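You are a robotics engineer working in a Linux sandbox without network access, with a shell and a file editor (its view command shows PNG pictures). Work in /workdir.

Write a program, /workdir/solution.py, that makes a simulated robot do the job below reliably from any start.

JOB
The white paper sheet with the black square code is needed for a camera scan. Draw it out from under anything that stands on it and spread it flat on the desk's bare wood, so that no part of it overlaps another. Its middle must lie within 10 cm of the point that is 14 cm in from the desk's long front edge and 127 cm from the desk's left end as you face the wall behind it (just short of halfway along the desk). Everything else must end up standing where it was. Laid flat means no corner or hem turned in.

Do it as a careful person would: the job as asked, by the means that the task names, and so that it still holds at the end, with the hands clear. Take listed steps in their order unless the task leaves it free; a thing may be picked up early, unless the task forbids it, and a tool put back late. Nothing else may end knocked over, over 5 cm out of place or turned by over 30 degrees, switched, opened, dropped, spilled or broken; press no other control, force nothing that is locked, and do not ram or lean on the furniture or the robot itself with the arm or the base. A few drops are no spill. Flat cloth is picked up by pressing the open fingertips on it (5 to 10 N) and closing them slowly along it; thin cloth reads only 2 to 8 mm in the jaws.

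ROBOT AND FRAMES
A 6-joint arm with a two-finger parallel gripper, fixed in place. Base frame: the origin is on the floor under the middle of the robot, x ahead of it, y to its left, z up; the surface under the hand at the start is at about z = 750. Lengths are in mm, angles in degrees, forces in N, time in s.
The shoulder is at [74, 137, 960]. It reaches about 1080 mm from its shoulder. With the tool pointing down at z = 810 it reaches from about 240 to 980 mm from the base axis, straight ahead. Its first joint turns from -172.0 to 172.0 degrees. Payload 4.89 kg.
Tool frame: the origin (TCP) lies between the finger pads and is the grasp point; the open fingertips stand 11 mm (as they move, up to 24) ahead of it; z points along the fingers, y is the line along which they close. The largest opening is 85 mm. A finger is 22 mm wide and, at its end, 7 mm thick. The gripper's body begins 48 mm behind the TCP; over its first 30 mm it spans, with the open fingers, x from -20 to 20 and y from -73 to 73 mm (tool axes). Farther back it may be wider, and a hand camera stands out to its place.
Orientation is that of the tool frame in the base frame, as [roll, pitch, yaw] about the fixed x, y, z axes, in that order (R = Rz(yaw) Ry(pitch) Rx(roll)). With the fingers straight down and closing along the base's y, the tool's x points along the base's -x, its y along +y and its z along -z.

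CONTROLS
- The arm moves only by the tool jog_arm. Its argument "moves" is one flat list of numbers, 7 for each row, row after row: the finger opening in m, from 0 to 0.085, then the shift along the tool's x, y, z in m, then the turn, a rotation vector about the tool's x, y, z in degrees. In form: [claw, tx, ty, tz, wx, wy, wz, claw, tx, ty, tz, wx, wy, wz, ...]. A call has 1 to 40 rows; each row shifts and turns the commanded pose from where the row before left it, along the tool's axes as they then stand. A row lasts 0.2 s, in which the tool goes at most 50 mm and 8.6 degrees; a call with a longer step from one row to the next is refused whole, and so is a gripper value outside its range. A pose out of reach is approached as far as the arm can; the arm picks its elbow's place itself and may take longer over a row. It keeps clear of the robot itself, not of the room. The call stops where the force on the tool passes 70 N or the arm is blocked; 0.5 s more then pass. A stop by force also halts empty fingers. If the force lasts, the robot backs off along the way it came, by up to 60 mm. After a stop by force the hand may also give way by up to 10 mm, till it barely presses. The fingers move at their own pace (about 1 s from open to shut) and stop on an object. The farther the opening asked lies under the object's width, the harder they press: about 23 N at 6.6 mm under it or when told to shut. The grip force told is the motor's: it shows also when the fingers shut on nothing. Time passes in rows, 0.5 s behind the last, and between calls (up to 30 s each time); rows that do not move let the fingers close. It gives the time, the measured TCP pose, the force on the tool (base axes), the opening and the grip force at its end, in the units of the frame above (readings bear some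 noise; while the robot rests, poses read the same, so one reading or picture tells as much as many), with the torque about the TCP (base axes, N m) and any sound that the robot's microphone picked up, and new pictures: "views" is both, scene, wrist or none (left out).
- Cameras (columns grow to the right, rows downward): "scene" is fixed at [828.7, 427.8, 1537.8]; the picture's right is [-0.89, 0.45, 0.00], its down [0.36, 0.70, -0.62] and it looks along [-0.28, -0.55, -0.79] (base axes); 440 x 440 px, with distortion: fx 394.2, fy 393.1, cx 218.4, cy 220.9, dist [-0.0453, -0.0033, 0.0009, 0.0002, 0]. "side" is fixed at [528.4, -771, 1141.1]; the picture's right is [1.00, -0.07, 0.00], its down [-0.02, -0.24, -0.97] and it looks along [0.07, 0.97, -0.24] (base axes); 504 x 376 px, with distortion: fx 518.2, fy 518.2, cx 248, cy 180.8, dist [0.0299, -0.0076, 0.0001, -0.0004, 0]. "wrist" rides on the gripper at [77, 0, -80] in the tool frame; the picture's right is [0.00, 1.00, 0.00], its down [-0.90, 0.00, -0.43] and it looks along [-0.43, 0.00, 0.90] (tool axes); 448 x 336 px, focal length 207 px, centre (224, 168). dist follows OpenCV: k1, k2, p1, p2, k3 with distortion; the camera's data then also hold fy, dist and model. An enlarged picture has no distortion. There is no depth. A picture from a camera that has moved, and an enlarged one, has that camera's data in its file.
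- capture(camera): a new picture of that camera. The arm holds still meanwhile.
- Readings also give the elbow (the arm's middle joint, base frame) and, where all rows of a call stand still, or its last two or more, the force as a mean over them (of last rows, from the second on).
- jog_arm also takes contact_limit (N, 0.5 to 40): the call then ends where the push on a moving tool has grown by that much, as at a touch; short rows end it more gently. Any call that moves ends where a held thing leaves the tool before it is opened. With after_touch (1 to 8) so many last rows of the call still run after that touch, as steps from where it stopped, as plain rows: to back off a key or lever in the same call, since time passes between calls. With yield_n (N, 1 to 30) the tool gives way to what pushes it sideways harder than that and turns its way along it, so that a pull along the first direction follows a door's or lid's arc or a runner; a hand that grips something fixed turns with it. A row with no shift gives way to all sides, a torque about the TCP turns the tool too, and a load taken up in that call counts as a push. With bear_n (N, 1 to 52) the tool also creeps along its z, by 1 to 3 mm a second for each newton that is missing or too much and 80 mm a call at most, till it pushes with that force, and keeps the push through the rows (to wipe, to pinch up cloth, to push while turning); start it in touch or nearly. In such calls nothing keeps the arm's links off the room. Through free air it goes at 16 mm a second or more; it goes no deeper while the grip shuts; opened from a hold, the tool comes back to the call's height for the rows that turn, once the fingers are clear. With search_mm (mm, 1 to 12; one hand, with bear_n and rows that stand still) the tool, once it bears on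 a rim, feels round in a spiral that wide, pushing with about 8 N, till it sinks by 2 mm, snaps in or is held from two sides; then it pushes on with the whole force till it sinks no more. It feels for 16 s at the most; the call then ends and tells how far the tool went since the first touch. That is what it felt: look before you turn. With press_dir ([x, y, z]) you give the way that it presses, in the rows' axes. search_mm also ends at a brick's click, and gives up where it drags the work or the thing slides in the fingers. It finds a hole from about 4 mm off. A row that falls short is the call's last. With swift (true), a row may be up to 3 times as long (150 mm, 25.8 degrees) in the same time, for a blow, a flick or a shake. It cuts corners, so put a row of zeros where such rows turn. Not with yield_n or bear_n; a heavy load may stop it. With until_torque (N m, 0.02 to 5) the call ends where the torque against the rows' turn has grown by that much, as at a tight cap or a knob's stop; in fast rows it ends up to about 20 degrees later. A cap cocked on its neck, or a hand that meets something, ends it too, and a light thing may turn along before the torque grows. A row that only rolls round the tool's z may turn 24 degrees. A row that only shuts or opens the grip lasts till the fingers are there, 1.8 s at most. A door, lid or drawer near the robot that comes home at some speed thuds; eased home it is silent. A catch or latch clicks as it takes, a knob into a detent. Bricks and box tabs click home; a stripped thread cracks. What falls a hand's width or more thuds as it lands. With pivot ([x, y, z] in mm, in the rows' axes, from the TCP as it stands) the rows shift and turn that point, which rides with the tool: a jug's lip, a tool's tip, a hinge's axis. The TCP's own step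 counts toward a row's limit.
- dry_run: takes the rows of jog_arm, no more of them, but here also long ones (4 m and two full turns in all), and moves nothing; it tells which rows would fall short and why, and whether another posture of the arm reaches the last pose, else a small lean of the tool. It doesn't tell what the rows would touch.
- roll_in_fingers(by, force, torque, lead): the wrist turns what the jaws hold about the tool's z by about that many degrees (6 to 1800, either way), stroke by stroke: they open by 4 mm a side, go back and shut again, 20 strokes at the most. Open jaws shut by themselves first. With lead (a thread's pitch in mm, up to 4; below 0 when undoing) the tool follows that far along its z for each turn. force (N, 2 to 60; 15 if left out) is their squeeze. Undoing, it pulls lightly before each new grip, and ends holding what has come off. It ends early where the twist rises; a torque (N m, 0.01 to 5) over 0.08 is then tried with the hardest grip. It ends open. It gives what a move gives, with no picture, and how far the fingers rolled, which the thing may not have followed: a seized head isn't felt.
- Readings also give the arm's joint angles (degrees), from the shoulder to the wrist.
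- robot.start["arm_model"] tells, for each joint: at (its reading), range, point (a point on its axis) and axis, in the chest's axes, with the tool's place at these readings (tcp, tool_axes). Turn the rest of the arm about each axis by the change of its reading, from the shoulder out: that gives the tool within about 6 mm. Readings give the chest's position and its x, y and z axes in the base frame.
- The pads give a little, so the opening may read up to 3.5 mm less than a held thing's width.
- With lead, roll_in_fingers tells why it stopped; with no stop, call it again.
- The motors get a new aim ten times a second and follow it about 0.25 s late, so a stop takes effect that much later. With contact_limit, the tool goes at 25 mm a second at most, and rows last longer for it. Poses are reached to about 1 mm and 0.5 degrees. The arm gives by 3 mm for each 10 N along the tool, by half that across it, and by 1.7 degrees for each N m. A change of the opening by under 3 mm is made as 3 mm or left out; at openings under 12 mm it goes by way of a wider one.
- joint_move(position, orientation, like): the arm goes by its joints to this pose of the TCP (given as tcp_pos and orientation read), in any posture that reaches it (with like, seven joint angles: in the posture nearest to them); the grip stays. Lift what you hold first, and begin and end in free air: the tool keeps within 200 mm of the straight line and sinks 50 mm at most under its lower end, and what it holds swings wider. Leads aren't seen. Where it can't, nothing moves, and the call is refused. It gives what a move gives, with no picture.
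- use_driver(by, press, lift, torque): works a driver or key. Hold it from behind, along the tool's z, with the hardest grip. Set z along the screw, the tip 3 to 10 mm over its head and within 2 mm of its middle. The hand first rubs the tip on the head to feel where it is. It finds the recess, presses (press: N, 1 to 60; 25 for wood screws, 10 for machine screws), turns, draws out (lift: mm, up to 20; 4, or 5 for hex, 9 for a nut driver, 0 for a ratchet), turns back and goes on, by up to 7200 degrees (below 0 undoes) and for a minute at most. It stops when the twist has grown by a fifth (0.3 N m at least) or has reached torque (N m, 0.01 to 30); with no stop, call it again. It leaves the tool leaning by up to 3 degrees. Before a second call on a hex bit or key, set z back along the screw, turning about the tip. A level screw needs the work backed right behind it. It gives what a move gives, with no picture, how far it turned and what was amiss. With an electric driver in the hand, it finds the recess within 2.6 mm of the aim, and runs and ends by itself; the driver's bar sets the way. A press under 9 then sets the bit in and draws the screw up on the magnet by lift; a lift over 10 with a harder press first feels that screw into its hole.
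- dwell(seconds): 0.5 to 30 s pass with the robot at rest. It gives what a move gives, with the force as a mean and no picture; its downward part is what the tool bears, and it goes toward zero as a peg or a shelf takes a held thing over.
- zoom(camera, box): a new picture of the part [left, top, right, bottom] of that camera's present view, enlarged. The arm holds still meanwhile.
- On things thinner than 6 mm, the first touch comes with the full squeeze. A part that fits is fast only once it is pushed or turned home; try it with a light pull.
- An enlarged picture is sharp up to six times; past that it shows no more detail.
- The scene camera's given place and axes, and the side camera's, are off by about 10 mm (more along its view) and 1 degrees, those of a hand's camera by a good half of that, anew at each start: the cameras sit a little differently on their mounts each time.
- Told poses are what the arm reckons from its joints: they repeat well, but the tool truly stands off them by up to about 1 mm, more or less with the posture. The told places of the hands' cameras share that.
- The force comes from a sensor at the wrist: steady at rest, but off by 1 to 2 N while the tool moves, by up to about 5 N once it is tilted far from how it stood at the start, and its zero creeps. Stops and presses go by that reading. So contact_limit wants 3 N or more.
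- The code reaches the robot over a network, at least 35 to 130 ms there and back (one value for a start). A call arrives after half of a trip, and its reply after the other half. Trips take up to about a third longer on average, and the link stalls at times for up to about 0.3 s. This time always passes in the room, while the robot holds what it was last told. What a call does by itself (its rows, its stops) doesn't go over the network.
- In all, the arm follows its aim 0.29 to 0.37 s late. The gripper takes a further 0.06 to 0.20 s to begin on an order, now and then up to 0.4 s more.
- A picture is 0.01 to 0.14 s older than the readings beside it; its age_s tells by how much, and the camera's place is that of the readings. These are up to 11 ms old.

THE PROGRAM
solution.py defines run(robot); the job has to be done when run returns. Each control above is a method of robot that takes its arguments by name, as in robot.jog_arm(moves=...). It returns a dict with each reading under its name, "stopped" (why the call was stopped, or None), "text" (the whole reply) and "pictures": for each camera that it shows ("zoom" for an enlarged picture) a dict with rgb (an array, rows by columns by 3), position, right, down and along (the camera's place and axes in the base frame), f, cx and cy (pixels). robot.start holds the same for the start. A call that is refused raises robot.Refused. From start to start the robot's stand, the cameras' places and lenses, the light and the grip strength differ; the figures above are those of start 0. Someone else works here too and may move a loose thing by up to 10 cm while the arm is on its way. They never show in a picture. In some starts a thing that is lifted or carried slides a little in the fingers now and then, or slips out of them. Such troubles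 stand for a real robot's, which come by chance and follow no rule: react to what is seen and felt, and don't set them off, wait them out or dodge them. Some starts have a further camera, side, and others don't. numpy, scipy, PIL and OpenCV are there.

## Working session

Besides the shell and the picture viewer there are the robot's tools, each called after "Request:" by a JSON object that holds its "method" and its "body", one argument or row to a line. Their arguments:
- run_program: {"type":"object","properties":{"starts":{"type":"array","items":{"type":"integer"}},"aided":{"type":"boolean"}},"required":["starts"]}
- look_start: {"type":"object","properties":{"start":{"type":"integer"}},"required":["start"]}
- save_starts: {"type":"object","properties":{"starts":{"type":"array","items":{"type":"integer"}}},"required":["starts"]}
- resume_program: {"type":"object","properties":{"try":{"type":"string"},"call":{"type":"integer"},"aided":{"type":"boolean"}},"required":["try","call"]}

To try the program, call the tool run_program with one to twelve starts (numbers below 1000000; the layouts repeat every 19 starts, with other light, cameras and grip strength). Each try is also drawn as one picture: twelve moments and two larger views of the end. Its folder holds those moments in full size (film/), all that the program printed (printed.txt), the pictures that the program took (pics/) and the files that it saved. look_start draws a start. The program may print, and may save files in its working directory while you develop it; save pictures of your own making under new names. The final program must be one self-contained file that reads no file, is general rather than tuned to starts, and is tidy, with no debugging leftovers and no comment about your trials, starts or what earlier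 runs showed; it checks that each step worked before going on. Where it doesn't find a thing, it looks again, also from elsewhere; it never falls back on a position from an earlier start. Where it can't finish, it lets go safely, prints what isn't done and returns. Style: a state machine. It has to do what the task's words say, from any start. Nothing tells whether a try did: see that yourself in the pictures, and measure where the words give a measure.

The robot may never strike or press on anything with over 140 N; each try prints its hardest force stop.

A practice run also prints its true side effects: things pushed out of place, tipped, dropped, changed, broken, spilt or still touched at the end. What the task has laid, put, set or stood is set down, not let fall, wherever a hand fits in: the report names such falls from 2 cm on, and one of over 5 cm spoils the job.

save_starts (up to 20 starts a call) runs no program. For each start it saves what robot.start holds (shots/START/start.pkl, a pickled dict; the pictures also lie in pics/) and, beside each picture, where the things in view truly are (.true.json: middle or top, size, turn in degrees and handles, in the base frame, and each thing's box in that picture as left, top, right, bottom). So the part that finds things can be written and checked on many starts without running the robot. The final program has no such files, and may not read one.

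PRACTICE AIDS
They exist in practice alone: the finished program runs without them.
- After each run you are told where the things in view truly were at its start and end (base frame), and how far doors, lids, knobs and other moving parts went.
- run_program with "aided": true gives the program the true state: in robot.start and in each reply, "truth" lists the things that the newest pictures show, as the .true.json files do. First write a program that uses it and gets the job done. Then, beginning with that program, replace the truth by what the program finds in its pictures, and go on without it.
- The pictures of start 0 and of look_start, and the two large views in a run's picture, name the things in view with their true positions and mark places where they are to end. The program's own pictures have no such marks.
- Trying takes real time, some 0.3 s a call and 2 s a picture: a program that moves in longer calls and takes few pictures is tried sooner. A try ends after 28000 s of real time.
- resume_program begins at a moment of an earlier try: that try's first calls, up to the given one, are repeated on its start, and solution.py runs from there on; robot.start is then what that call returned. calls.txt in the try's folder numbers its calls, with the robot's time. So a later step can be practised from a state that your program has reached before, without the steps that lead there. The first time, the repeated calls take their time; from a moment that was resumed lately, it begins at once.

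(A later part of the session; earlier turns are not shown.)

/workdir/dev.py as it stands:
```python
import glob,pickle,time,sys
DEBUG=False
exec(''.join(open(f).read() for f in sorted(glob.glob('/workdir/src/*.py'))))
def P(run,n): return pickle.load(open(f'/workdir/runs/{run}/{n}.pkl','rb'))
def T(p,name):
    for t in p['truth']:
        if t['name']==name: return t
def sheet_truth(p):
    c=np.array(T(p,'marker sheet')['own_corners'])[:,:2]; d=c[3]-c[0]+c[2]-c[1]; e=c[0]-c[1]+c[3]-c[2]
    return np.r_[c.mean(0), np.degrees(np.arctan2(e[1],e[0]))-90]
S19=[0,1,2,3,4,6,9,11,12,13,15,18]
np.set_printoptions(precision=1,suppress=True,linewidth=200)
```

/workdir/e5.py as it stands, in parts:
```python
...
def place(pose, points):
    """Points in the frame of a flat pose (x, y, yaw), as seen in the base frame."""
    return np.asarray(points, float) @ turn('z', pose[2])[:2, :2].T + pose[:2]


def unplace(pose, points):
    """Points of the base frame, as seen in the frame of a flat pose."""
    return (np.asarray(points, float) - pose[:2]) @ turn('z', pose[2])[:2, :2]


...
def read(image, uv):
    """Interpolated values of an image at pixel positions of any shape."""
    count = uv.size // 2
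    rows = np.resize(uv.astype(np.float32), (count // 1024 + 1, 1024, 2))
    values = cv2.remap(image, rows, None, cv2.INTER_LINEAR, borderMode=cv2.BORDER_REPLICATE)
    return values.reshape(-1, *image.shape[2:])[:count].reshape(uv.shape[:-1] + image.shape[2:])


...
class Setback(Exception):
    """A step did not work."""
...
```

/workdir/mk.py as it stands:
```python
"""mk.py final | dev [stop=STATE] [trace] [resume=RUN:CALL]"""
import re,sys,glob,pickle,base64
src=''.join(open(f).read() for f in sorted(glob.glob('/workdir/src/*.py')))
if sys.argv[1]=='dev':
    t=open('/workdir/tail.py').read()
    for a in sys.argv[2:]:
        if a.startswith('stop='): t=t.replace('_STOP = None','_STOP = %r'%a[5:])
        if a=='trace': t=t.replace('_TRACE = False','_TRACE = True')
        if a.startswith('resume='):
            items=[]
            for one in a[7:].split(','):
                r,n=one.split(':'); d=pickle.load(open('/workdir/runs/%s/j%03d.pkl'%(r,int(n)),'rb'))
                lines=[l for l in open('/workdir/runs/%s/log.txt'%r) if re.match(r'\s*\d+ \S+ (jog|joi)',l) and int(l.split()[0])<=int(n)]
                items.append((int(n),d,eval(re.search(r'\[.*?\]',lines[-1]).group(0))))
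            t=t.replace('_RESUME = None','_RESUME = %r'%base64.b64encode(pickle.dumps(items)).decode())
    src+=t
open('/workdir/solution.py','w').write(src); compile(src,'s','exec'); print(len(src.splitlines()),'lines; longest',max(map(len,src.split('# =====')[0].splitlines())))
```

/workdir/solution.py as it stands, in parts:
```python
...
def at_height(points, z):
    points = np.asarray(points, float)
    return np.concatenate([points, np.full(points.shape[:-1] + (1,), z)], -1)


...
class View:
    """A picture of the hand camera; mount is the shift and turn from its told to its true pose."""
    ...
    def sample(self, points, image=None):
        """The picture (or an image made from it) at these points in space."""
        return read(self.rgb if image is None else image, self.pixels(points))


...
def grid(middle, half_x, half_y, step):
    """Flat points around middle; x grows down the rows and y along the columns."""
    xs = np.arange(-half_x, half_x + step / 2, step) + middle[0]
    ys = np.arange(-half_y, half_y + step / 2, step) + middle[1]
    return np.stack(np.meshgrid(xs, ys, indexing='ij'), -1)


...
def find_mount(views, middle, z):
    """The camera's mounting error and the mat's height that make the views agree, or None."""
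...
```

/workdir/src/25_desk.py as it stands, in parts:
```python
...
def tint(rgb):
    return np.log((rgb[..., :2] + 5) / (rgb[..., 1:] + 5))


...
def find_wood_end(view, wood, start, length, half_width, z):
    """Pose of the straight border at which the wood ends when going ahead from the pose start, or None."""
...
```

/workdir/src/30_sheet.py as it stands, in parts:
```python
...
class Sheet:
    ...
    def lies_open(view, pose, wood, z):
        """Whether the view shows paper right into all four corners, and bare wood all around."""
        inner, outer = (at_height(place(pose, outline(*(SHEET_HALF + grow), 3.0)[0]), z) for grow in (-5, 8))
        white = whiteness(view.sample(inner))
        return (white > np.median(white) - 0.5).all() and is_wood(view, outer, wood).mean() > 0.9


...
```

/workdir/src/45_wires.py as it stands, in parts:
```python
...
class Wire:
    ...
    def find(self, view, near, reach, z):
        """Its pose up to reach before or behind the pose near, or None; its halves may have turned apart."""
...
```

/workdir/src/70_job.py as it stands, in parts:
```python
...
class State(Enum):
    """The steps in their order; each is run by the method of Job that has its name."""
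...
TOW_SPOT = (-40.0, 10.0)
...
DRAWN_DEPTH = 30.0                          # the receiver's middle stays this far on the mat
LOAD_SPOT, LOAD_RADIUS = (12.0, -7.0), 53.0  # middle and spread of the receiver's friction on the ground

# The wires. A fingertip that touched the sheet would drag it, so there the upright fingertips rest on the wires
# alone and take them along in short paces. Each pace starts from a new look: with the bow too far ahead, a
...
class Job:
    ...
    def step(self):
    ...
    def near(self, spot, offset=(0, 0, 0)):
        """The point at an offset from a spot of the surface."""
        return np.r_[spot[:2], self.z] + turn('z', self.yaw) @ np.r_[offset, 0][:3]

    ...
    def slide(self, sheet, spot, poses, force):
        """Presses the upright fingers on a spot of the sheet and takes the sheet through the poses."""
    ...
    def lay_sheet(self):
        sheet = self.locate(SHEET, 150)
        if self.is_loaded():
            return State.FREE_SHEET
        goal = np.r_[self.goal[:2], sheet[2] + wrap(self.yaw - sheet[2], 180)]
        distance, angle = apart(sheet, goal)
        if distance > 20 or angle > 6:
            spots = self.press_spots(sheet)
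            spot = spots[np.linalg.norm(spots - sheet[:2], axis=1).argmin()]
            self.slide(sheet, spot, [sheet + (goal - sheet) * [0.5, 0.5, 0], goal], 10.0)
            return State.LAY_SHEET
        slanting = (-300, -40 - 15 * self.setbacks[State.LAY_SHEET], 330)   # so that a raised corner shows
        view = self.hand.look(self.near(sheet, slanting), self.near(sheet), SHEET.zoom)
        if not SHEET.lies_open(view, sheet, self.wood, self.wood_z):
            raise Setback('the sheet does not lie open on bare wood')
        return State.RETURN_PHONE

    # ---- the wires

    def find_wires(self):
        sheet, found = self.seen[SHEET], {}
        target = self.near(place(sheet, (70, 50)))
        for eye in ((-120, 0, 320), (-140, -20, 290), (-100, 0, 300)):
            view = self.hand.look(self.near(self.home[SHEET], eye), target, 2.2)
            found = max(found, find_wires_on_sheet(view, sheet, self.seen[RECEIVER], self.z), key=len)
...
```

```bash
cd /workdir; sed -n 218,292p src/70_job.py; cat src/40_panels.py src/45_wires.py; sed -n 36,50p src/10_geometry.py
```

```text
        if distance > min(20 + 5 * self.bumps, 35) or angle > 12:
            self.check_again = True
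            self.carry_phone(outward=False)
            return State.RETURN_PHONE
        again, self.check_again = self.check_again, False
        return State.RETURN_RECEIVER if again else State.END

    def phone_stance(self, pose, ahead=0.0, up=0.0):
        """The hand's pose for holding the phone by its sides, moved ahead and up."""
        middle = np.r_[pose[:2], self.z + PHONE.middle_height]
        return middle + turn('z', pose[2]) @ (PHONE_HOLD + [ahead, 0, up]), attitude(pose[2], PHONE_LEAN, 180)

    def face_phone(self, halt):
        """Looks at the phone from a halt on the way to gripping it; gives its pose or None."""
        expected = self.seen[PHONE]
        self.flip(True)
        self.hand.go(*self.phone_stance(expected, *halt), step=30)
        view = self.hand.view(self.near(expected, (0, 0, PHONE.middle_height)), 1.4)
        pose = PHONE.find(view, expected, 110, self.ground(expected))
        if pose is not None:
            self.seen[PHONE] = pose
        return pose

    def locate_phone(self):
        pose = self.face_phone(PHONE_FAR) if self.hand.flipped else None
        return self.locate(PHONE) if pose is None else pose

    def phone_route(self, pose, outward):
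        """Halts on the rest of the way between the phone's home and its parking place, through the lane."""
        home = self.home[PHONE]
        ahead, left = PHONE_BERTH
        room = unplace(np.r_[home[:2], self.yaw], self.near(self.seen[RECEIVER], (0, -PHONE_ROOM))[:2])[1]
        lane = np.clip(room, *PHONE_LANE)
        offsets = ((ahead, left), (ahead, lane), (-65 - self.depth(home), lane))
        corners = np.array([self.near(home, offset) for offset in offsets] + [self.park])[:, :2]
        corners = corners if outward else corners[::-1]
        legs = np.diff(corners, axis=0)
        shares = np.clip(((pose[:2] - corners[:-1]) * legs).sum(1) / ((legs ** 2).sum(1) + 1e-6), 0, 1)
        joins = corners[:-1] + shares[:, None] * legs
        leg = np.linalg.norm(joins - pose[:2], axis=1).argmin()
        halts = [np.r_[place(pose, (ahead if outward else 0, 0)), pose[2]]]
        for corner in at_height(np.r_[joins[leg:leg + 1], corners[leg + 1:]], home[2]):
            halts += list(np.linspace(halts[-1], corner, int(apart(halts[-1], corner)[0] / 85) + 2)[1:])
        return halts

    def carry_phone(self, outward):
        """Takes the phone along its route just clear of the ground and sets it down; early if it slips."""
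        hand = self.hand
        self.face_phone(PHONE_FAR)
        try:
            for _ in range(3):
                expected, pose = self.seen[PHONE], self.face_phone(PHONE_CLOSE)
                if pose is not None and (np.array(apart(pose, expected)) < [9, 4]).all():
                    break
            else:
                raise Setback('the phone is not where it was seen')
            self.hold_and_carry(pose, outward)
        finally:
            hand.go(*self.phone_stance(self.seen[PHONE], *PHONE_FAR), step=30)

    def hold_and_carry(self, pose, outward):
        hand, hold = self.hand, None
        middle = self.z + PHONE.middle_height
        try:
            hand.creep(*self.phone_stance(pose))
            hand.grip(PHONE_GRIP)
            hold = Hold(hand, PHONE, np.r_[pose[:2], middle, pose[2], PHONE.tilt])
            for halt in self.phone_route(pose, outward):
                before = hand.tcp
                arrived = hold.bring(halt, middle + PHONE_LIFT, CARRY_TILT)
                held = hold.watch()
                if not arrived and hold.stance()[2] > middle + PHONE_LIFT / 2:
                    print('The phone has touched something; taking a new hold.')
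                    self.bumps += 1
                    back = (before - hand.tcp) * [1, 1, 0]
# ------------------------------------------------------------------ the phone and the receiver

class Panel:
    """A device that leans back on its stand; its pose is that of its middle, yaw 0 facing the robot.

    size is (thickness, width, height). lit lists the rectangles of its face that shine, as (left, up,
    half width, half height, brightness), each drawn over the ones before; the first is the whole screen.
    A stance is (x, y, z, yaw, tilt) of its middle; play is how freely z and tilt may differ from standing.
    """

    zoom = 1.8

    def __init__(self, name, size, tilt, lit, play, eyes):
        self.name, self.size, self.tilt, self.lit, self.play, self.eyes = name, size, tilt, lit, play, eyes
        self.middle_height = abs(turn('y', 90 - tilt)[2]) @ size / 2

    @staticmethod
    def axes(stance):
        return turn('z', stance[3]) @ turn('y', 90 - stance[4])

    def points(self, stance, spots):
        """Where spots (left, up) of its face are in space."""
        local = np.insert(np.asarray(spots, float), 0, -self.size[0] / 2, axis=-1)
        return stance[:3] + local @ self.axes(stance).T

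    def brightness(self, spots):
        values = np.zeros(len(spots))
        for left, up, half_width, half_height, value in self.lit:
            values[(abs(spots - [left, up]) < [half_width, half_height]).all(1)] = value
        return values

    def borders(self, step):
        """Spots on the borders of the lit rectangles and the directions in which it gets darker."""
        parts = [outline(*lit[2:4], step) for lit in self.lit]
        spots = np.concatenate([part[0] + lit[:2] for part, lit in zip(parts, self.lit)])
        return spots, np.concatenate([part[1] for part in parts])

    def find(self, view, near, reach, z):
        """Its pose, standing on about height z within reach of the spot near, or None."""
        stance = self.find_stance(view, near, reach, z)
        return None if stance is None else stance[[0, 1, 3]]

    def find_stance(self, view, near, reach, z):
        middles = at_height(grid(near, reach, reach, 3.0).reshape(-1, 2), z + self.middle_height)
        return self.search(view, middles, [(yaw, self.tilt) for yaw in range(-48, 49, 8)])

    def follow(self, view, stance):
        """Its stance after it may have slid or tilted a little from this one, or None."""
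        slides = np.insert(grid((0, 0), 15, 21, 1.5).reshape(-1, 2), 1, 0, axis=1) @ turn('z', stance[3]).T
        return self.search(view, stance[:3] + slides, [stance[3:] + [0, tilt] for tilt in range(-15, 19, 3)])

    def search(self, view, middles, turns):
        """The stance that fits the picture, starting from the best of these middles and (yaw, tilt), or None."""
        red, _, blue = np.moveaxis(blur(view.rgb, 0.8), -1, 0)
        glow = blue + 2 * np.maximum(blue - red, 0)
        border, normals = self.borders(12.0)
        inside = grid(self.lit[0][:2], *np.array(self.lit[0][2:4]) - 10, 16).reshape(-1, 2)
        spots = np.concatenate([border + 2.2 * normals, border - 4 * normals, inside])
        pattern = self.brightness(spots) - self.brightness(spots).mean()
        best_score, best = -np.inf, None
        for angles in turns:
            points = middles[:, None] + self.points(np.r_[0, 0, 0, angles], spots)
            values = view.sample(points, glow) * view.shows(points)
            scores = values @ pattern / np.sqrt(values.var(1) + 400)
            if scores.max() > best_score:
                best_score, best = scores.max(), np.r_[middles[scores.argmax()], angles]
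        stance = self.fit_edges(view, glow, best)
        if stance is None or (abs(stance - best)[[2, 4]] > [12, 20]).any():
            return None
        spots = spots[view.shows(self.points(stance, spots))]
        colours, pattern = view.sample(self.points(stance, spots)), self.brightness(spots)
        screen = np.median(colours[pattern > 0], axis=0)
        alike = np.corrcoef(colours[:, 2], pattern)[0, 1] > 0.65 and screen[2] > min(1.05 * screen[0], 245)
        return stance if alike else None

    def fit_edges(self, view, glow, start):
        """The stance near start that puts the screen's borders on the picture's edges, or None."""
        fit = np.r_[start, 0.0]
        border, normals = self.borders(3.0)
        for span in (7.0, 5.0, 4.0, 2.5, 2.5):
            steps = np.linspace(-span, span, 25)
            probes = border[:, None] + normals[:, None] * steps[:, None]
            inner, outer = (view.sample(self.points(fit, probes + side * normals[:, None]), glow)
                            for side in (-1.2, 1.2))
            index, fall = peak(inner - outer)
            edge = self.points(fit, border + normals * np.interp(index, np.arange(25), steps)[:, None])
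            shown = view.shows(edge)
            seen = (fall > 12) & shown
            if shown.mean() < 0.4 or seen[shown].mean() < 0.5:
                return None

            def misfit(trial):
                axes = self.axes(trial)
                eye, rays = (view.eye - self.points(trial, (0, 0))) @ axes, (edge - view.eye) @ axes
                hits = (eye - rays * eye[0] / rays[:, :1])[:, 1:]
                return ((hits - border) * normals).sum(1) - trial[5] * abs(normals[:, 0])

            def costs(trial):
                return np.r_[np.arctan(misfit(trial)[seen] * 3 / span), (trial[:5] - start)[[2, 4]] / self.play]
            fit = least_squares(costs, fit).x
        return fit[:5] if (seen & (abs(misfit(fit)) < 2.0))[shown].mean() > 0.6 else None


PHONE = Panel('phone', (8, 72, 152), 77, lit=[(0, 0.5, 32.2, 66.3, 0.55), (0, 59.1, 32.2, 7.7, 1.0)],
              play=(2, 3), eyes=((-310, 0, 330), (-350, 40, 270), (-310, -120, 330)))
RECEIVER = Panel('receiver', (15, 141, 79), 73, lit=[(0.5, -3.5, 48, 28, 1.0)], play=(0.1, 3),
                 eyes=((-320, -150, 330), (-350, -100, 270), (-250, -180, 400)))


# ------------------------------------------------------------------ the wires

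class Wire:
    """A thin red or dark wire. Its pose is that of the bow near its middle, where two fingertips can push it."""

    def __init__(self, course, red):
        self.name = 'red wire' if red else 'dark wire'
        self.course, self.red = course, red
        along = np.gradient(course, axis=0)
        self.normals = along[:, ::-1] * [1, -1] / np.linalg.norm(along, axis=1, keepdims=True)

    def contrast(self, view, image, spots, yaw, z):
        """Laid at each of the spots, how far the image stands out over both sides of its course."""
        courses = (place(np.r_[0, 0, yaw], self.course + side * self.normals) for side in (0, -2.2, 2.2))
        on, left, right = (view.sample(at_height(spots[:, None] + course, z + WIRE_THICKNESS / 2), image)
                           for course in courses)
        return np.clip(on - np.maximum(left, right), -0.05, 0.3)

    def find(self, view, near, reach, z):
        """Its pose up to reach before or behind the pose near, or None; its halves may have turned apart."""
        rgb = blur(view.rgb, 0.8)
        image = redness(rgb) if self.red else -np.log(rgb.max(-1) + 20)
        spots = grid(near, reach, 18, 1.0).reshape(-1, 2)
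        yaws = near[2] + np.arange(-36, 37, 1.5)
        halves = (np.array_split(self.contrast(view, image, spots, yaw, z), 2, axis=1) for yaw in yaws)
        scores = np.array([[first.mean(1), second.mean(1)] for first, second in halves])
        totals = scores.max(0).mean(0)
        best = totals.argmax()
        rival = totals[abs(spots - spots[best])[:, 0] > 12].max()
        if totals[best] < max(0.11, 1.4 * rival) or scores[:, :, best].max(0).min() < 0.08:
            return None
        return np.r_[spots[best], yaws[scores[:, :, best].argmax(0)].mean()]


def thin_course(spots, step):
    """The middle line of a patch of spots that lie step apart, if it is long, thin and smooth; else None."""
    spread = spots - spots.mean(0)
    along = spread @ np.linalg.svd(spread, full_matrices=False)[2][0]
    if np.ptp(along) < 70 or len(spots) * step ** 2 / np.ptp(along) > 5:
        return None
    stations = np.arange(along.min() + 1.5, along.max() - 1.5, 3.0)
    course = np.array([spots[abs(along - station) < 1.5].mean(0) for station in stations])
    return course if np.linalg.norm(np.diff(course, 2, axis=0), axis=1).mean() < 0.6 else None


def find_wires_on_sheet(view, sheet, receiver, z):
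    """The wires that lie on the sheet's blank part, clear of the receiver, with their poses."""
    step = 0.5
    local = grid((0, 0), *(SHEET_HALF + 12), step)
    points = at_height(place(sheet, local), z + WIRE_THICKNESS / 2)
    rgb = blur(view.sample(points), 1.0)
    white = whiteness(rgb)
    disc = cv2.getStructuringElement(cv2.MORPH_ELLIPSE, (11, 11))
    ground = cv2.morphologyEx(white, cv2.MORPH_CLOSE, disc)
    ahead, left = np.moveaxis(unplace(receiver, points[..., :2]), -1, 0)
    clear = (ahead > RECEIVER_DEPTH) | (left < -RECEIVER.size[1] / 2 - 10)
    clear &= view.shows(points) & (abs(local).max(-1) > CODE_HALF)
    paper = (abs(local) < SHEET_HALF + 2).all(-1) & (ground > np.percentile(white, 80) - 0.9)
    reddish = cv2.morphologyEx(rgb[..., 0] - rgb[..., 1], cv2.MORPH_TOPHAT, disc) > 22
    dark = paper & (ground - white > 0.25) & (blur(reddish.astype(np.float32), 1.0) < 0.02)
    wires = {}
    for red, mask in ((False, dark), (True, reddish)):
        labels = cv2.connectedComponents((mask & clear).astype(np.uint8))[1]
        for label in np.flatnonzero(np.bincount(labels.ravel())[1:] > 150) + 1:
            course = thin_course(points[labels == label][:, :2], step)
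            if course is not None and paper[labels == label].mean() > 0.5:
                track, middle = unplace(receiver, course), np.arange(-5, 6) + len(course) // 2
                bow = (track[middle - 4, 0] + track[middle + 4, 0]).max() / 2
                pose = np.r_[place(receiver, (bow, track[:, 1].mean() + BOW_ASIDE)), 0.0]
                wires[Wire(unplace(pose, course), red)] = pose
    return wires


def at_height(points, z):
    points = np.asarray(points, float)
    return np.concatenate([points, np.full(points.shape[:-1] + (1,), z)], -1)


def fit_line(along, across, tolerance):
    """Slope, offset and support of the line across = slope * along + offset that most points keep to."""
    first, second = np.triu_indices(len(along), max(1, len(along) // 5))
    slopes = (across[second] - across[first]) / (along[second] - along[first])
    offsets = across[first] - slopes * along[first]
    near = abs(slopes[:, None] * along + offsets[:, None] - across) < tolerance
    best = near[near.sum(1).argmax()]
    return (*np.polyfit(along[best], across[best], 1), best.sum())
```

```bash
cd /workdir; python - <<'E'
p='src/70_job.py'; s=open(p).read()
s=s.replace("""LOAD_SPOT, LOAD_RADIUS = (12.0, -7.0), 53.0  # middle and spread of the receiver's friction on the ground
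""","""LOAD_SPOT, LOAD_RADIUS = (12.0, -7.0), 53.0  # middle and spread of the receiver's friction on the ground
SMOOTH_SPOTS, SMOOTH_FORCE = ((0, 0), (9, 4), (-7, 7)), 20.0   # around the spot where the sheet was towed
""")
s=s.replace("""        if not SHEET.lies_open(view, sheet, self.wood, self.wood_z):
            raise Setback('the sheet does not lie open on bare wood')
        return State.RETURN_PHONE
""","""        if not SHEET.lies_open(view, sheet, self.wood, self.wood_z):
            self.smooth(sheet)
            raise Setback('the sheet does not lie open on bare wood')
        return State.RETURN_PHONE

    def smooth(self, sheet):
        \"\"\"Presses down the wave that may run from between the towing fingertips to the sheet's edge.\"\"\"
        towed = unplace(self.home[SHEET], self.near(self.home[RECEIVER], TOW_SPOT)[:2])
        offset = SMOOTH_SPOTS[self.setbacks[State.LAY_SHEET] % len(SMOOTH_SPOTS)]
        self.slide(sheet, place(sheet, towed + offset), [sheet], SMOOTH_FORCE)
""")
open(p,'w').write(s)
E
diff -r src old/src_087; python mk.py final; cp -r src old/src_091
```

```text
diff -r src/70_job.py old/src_087/70_job.py
52d51
< SMOOTH_SPOTS, SMOOTH_FORCE = ((0, 0), (9, 4), (-7, 7)), 20.0   # around the spot where the sheet was towed
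431d429
<             self.smooth(sheet)
434,439d431
< 
<     def smooth(self, sheet):
<         """Presses down the wave that may run from between the towing fingertips to the sheet's edge."""
<         towed = unplace(self.home[SHEET], self.near(self.home[RECEIVER], TOW_SPOT)[:2])
<         offset = SMOOTH_SPOTS[self.setbacks[State.LAY_SHEET] % len(SMOOTH_SPOTS)]
<         self.slide(sheet, place(sheet, towed + offset), [sheet], SMOOTH_FORCE)
1272 lines; longest 113
```

Request:
{"method": "run_program", "body": {
  "starts": [10496],
  "aided": true
}}

```text
start 10496: the program ran to its end; ended at 602 s after 360 calls; force stops 0; side effects: none; picture: runs/091_start10496/film.png
truly, at the start (base frame, mm): marker sheet middle [917.0, 13.0, 753.0], its own corners [[877.0, 190.0, 753.0], [763.0, -84.0, 753.0], [957.0, -165.0, 753.0], [1071.0, 110.0, 754.0]], 100% lying open; desk front strip top [600.0, -370.0, 750.0], turned -90.0 degrees
truly, at the end (base frame, mm): marker sheet middle [612.0, -82.0, 750.0], its own corners [[509.0, 69.0, 750.0], [504.0, -228.0, 750.0], [714.0, -232.0, 750.0], [719.0, 65.0, 750.0]], 100% lying open; desk front strip top [600.0, -370.0, 750.0], turned -90.0 degrees; lock nut middle [856.0, -156.0, 877.0], turned -90.0 degrees; aisle side propeller middle [850.0, -140.0, 870.0], turned -90.0 degrees; aisle side small motor middle [856.0, -156.0, 857.0], turned to -0.0 degrees (shut 0.0, open 360.0); phone middle [938.0, -18.0, 828.0], turned -93.0 degrees; inner whip aerial middle [974.0, 85.0, 874.0], turned to -0.3 degrees (shut 0.0, open 75.0); receiver power button middle [953.0, 64.0, 825.0], slid to -0.0 (shut 0.0, open 1.0); receiver search button middle [949.0, 63.0, 811.0], slid to -0.0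 (shut 0.0, open 1.0); receiver band button middle [945.0, 63.0, 798.0], slid to -0.0 (shut 0.0, open 1.0); propeller nut middle [1034.0, 14.0, 911.0], turned -90.0 degrees; receiver channel button middle [941.0, 63.0, 784.0], slid to -0.0 (shut 0.0, open 1.0); outer whip aerial middle [969.0, 162.0, 877.0], turned to -0.3 degrees (shut 0.0, open 75.0); receiver record button middle [937.0, 62.0, 770.0], slid to -0.0 (shut 0.0, open 1.0); cream flight battery middle [984.0, -140.0, 881.0], turned -90.0 degrees; phone stand middle [973.0, -20.0, 784.0], turned to 43.8 degrees (shut 0.0, open 44.0)
truly, parts that move: aisle side small motor turns from 0 (shut) to 360 (open) degrees: 0 at the start, 0 to 0 on the way, -0 at the end; battery strap turns from 0 (shut) to 150 (open) degrees: -0 at the start, -0 to -0 on the way, -0 at the end; outer small motor turns from 0 (shut) to 360 (open) degrees: -0 at the start, -0 to -0 on the way, 0 at the end; phone stand turns from 0 (shut) to 44 (open) degrees: 44 at the start, 43.8 to 44 on the way, 43.8 at the end; inner whip aerial turns from 0 (shut) to 75 (open) degrees: -0 at the start, -0.3 to -0 on the way, -0.3 at the end; receiver power button slides from 0 (shut) to 1 (open) mm: -0 at the start, -0 to -0 on the way, -0 at the end; receiver search button slides from 0 (shut) to 1 (open) mm: -0 at the start, -0 to -0 on the way, -0 at the end; receiver band button slides from 0 (shut) to 1 (open) mm: -0 at the start, -0 to -0 on the way, -0 at the end
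The phone has slipped; taking a new hold.
The phone has slipped; taking a new hold.
The phone has slipped; taking a new hold.
The phone has slipped; taking a new hold.
The phone has slipped; taking a new hold.
Done: the sheet lies flat in its place and the other things are back where they were.
```

```bash
cd /workdir; ls runs/087_start10496/pics | head -24; cat runs/087_start10496/pics/$(ls runs/087_start10496/pics | grep zoom.json | head -1); sed -n 1,30p runs/087_start10496/calls.txt; sed -n 270,280p runs/087_start10496/calls.txt
```

```text
000_scene.json
000_scene.png
000_side.json
000_side.png
000_wrist.json
000_wrist.png
002_wrist.json
002_wrist.png
006_zoom.json
006_zoom.png
011_zoom.json
011_zoom.png
013_zoom.json
013_zoom.png
016_zoom.json
016_zoom.png
018_zoom.json
018_zoom.png
021_wrist.json
021_wrist.png
023_zoom.json
023_zoom.png
026_zoom.json
026_zoom.png
{"position": [582.8, -138.0, 1106.2], "right": [0.0, -1.0, 0.0008], "down": [-0.8219, -0.0005, -0.5697], "along": [0.5697, -0.0007, -0.8219], "f": 414.0, "cx": 354.0, "cy": 208.0, "age_s": 0.093}1 2.1 s jog_arm
2 2.2 s capture
3 3.6 s jog_arm
4 7.3 s joint_move
5 7.5 s zoom
6 8.4 s jog_arm
7 12.2 s joint_move
8 14.5 s jog_arm
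9 14.6 s zoom
10 17.2 s jog_arm
11 17.3 s zoom
12 21.1 s jog_arm
13 21.2 s zoom
14 23.7 s jog_arm
15 23.9 s zoom
16 28.1 s jog_arm
17 28.2 s capture
18 31.4 s jog_arm
19 31.5 s zoom
20 34.3 s jog_arm
21 34.4 s zoom
22 35.4 s jog_arm
23 35.5 s zoom
24 39.3 s jog_arm
25 39.4 s zoom
26 42.0 s jog_arm
27 42.1 s zoom
28 43.7 s jog_arm
29 43.8 s zoom
30 47.1 s jog_arm
270 468.7 s jog_arm
271 470.1 s jog_arm
272 471.9 s jog_arm
273 473.7 s jog_arm
274 473.8 s zoom
275 474.9 s jog_arm
276 475.0 s zoom
277 475.9 s jog_arm
278 476.1 s zoom
279 477.1 s jog_arm
280 477.2 s zoom
```

```bash
cd /workdir; ls runs/087_start10496/pics | grep png | head -16 | tr '\n' ' '; cat > t31.py <<'E'
from dev import *
import json
from PIL import Image
def V(n,m=np.zeros(6)):
    f=glob.glob(f'/workdir/runs/087_start10496/pics/{n:03d}_*.json')[0]
    d=json.load(open(f)); d['rgb']=np.array(Image.open(f[:-4]+'png').convert('RGB')); return View(d,m)
sheet=SHEET.find(V(2),np.array([800.,0]),250,750); print(sheet)
mount,z=find_mount([V(n) for n in (6,11,13,16,18)],np.r_[sheet[:2],750],750); print(mount,z)
v=V(21,mount); wood=np.median(tint(v.sample(at_height(grid(sheet[:2]+[-250,-50],40,120,4),z))),axis=(0,1))
edge=find_wood_end(v,wood,np.r_[sheet[:2]+[-250,-50],0],250,300,z)
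home=SHEET.find(V(26,mount),sheet,110,z); print(home,edge)
names=sorted(int(f.split('/')[-1][:3]) for f in glob.glob('/workdir/runs/087_start10496/pics/0[23]*_zoom.png')); print(names)
for n in names[2:5]: print(n,RECEIVER.find(V(n,mount),home,150,z),PHONE.find(V(n,mount),home,150,z))
rec=RECEIVER.find(V(names[3],mount),home,150,z)
pickle.dump(dict(mount=mount,z=z,wood=wood,edge=edge,home=home,rec=rec),open('t31.pkl','wb'))
E
python t31.py
python - <<'E'
import pickle,glob
d=pickle.load(open('/workdir/t31.pkl','rb'))
src=''.join(open(f).read() for f in sorted(glob.glob('/workdir/src/*.py')))
L=lambda k:'np.array(%r)'%d[k].tolist()
src+=f'''
def run(robot):
    robot.start = robot.jog_arm(moves=[0.085, 0, 0, 0, 0, 0, 0], views='wrist')
    job = Job(robot); job.hand.mount = {L('mount')}; job.z = {float(d['z'])}; job.wood = {L('wood')}; job.mat_edge = {L('edge')}
    job.home = {{SHEET: {L('home')}, RECEIVER: {L('rec')}}}; job.seen = dict(job.home); job.seen[SHEET] = np.array([611., -82, 0])
    job.goal = np.array([620., -78, 0]); job.state = State.LAY_SHEET
    while job.state is State.LAY_SHEET:
        job.step()
        r = robot.capture(camera='wrist')
        print([(t['top_z'], t['own_corners'][0]) for t in r['truth'] if t['name'] == 'marker sheet'], job.state, job.undone)
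'''
open('/workdir/solution.py','w').write(src)
E
```

```text
000_scene.png 000_side.png 000_wrist.png 002_wrist.png 006_zoom.png 011_zoom.png 013_zoom.png 016_zoom.png 018_zoom.png 021_wrist.png 023_zoom.png 026_zoom.png 028_zoom.png 031_zoom.png 033_zoom.png 035_zoom.png [910.5   4.4 -22.1]
[ 4.8  4.2  9.  -0.1  0.3  0.7] 752.9468932240234
[916.5  11.9 -22.7] [780.5 -45.6   1.4]
[23, 26, 28, 31, 33, 35]
28 [938.4 121.6   0.3] [927.2 -25.4  -3.3]
31 [938.9 120.6   0.7] [927.6 -27.7  -3.4]
33 [939.1 121.3   0.4] None
```

Request:
{"method": "resume_program", "body": {
  "try": "087_start10496",
  "call": 276,
  "aided": true
}}

```text
start 10496: the program ran to its end; ended at 508 s after 30 calls; force stops 0; side effects: phone was pushed out of place; picture: runs/092_start10496/film.png
truly, at the start (base frame, mm): marker sheet middle [917.0, 13.0, 753.0], its own corners [[877.0, 190.0, 753.0], [763.0, -84.0, 753.0], [957.0, -165.0, 753.0], [1071.0, 110.0, 754.0]], 100% lying open; desk front strip top [600.0, -370.0, 750.0], turned -90.0 degrees
truly, at the end (base frame, mm): marker sheet middle [609.0, -81.0, 751.0], its own corners [[504.0, 66.0, 750.0], [506.0, -230.0, 750.0], [716.0, -229.0, 750.0], [713.0, 68.0, 750.0]], 100% lying open; desk front strip top [600.0, -370.0, 750.0], turned -90.0 degrees; phone middle [705.0, -326.0, 825.0], turned -93.0 degrees; phone power button middle [709.0, -363.0, 849.0], slid to -0.0 (shut 0.0, open 1.0)
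truly, parts that move: phone power button slides from 0 (shut) to 1 (open) mm: -0 at the start, -0 to -0 on the way, -0 at the end; aisle side heavy motor turns from 0 (shut) to 360 (open) degrees: -0 at the start, -0 to -0 on the way, -0 at the end; aisle side small motor turns from 0 (shut) to 360 (open) degrees: -0 at the start, -0 to -0 on the way, -0 at the end; phone stand turns from 0 (shut) to 44 (open) degrees: 44 at the start, 44 to 44 on the way, 44 at the end; inner whip aerial turns from 0 (shut) to 75 (open) degrees: -0.3 at the start, -0.3 to -0.3 on the way, -0.3 at the end; receiver stand turns from 0 (shut) to 58 (open) degrees: 58 at the start, 58 to 58 on the way, 58 at the end; outer whip aerial turns from 0 (shut) to 75 (open) degrees: -0.3 at the start, -0.3 to -0.3 on the way, -0.3 at the end
Setback in laying the sheet flat in its place: the sheet does not lie open on bare wood.
[(757.0, [504.0, 66.0, 750.0])] State.LAY_SHEET {}
Setback in laying the sheet flat in its place: the sheet does not lie open on bare wood.
[(756.0, [504.0, 66.0, 750.0])] State.LAY_SHEET {}
[(756.0, [504.0, 66.0, 750.0])] State.RETURN_PHONE {}
```

```bash
cd /workdir; python mk.py final; cmp solution.py runs/091_start10496/solution.py && echo same; python -c "
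for n in (20001,21056,22111,23166,24221,25276,26331,27386,28442,30496,31551,32606): print(n,n%19,end='; ')"
```

```text
1272 lines; longest 113
same
20001 13; 21056 4; 22111 14; 23166 5; 24221 15; 25276 6; 26331 16; 27386 7; 28442 18; 30496 1; 31551 11; 32606 2; 
```

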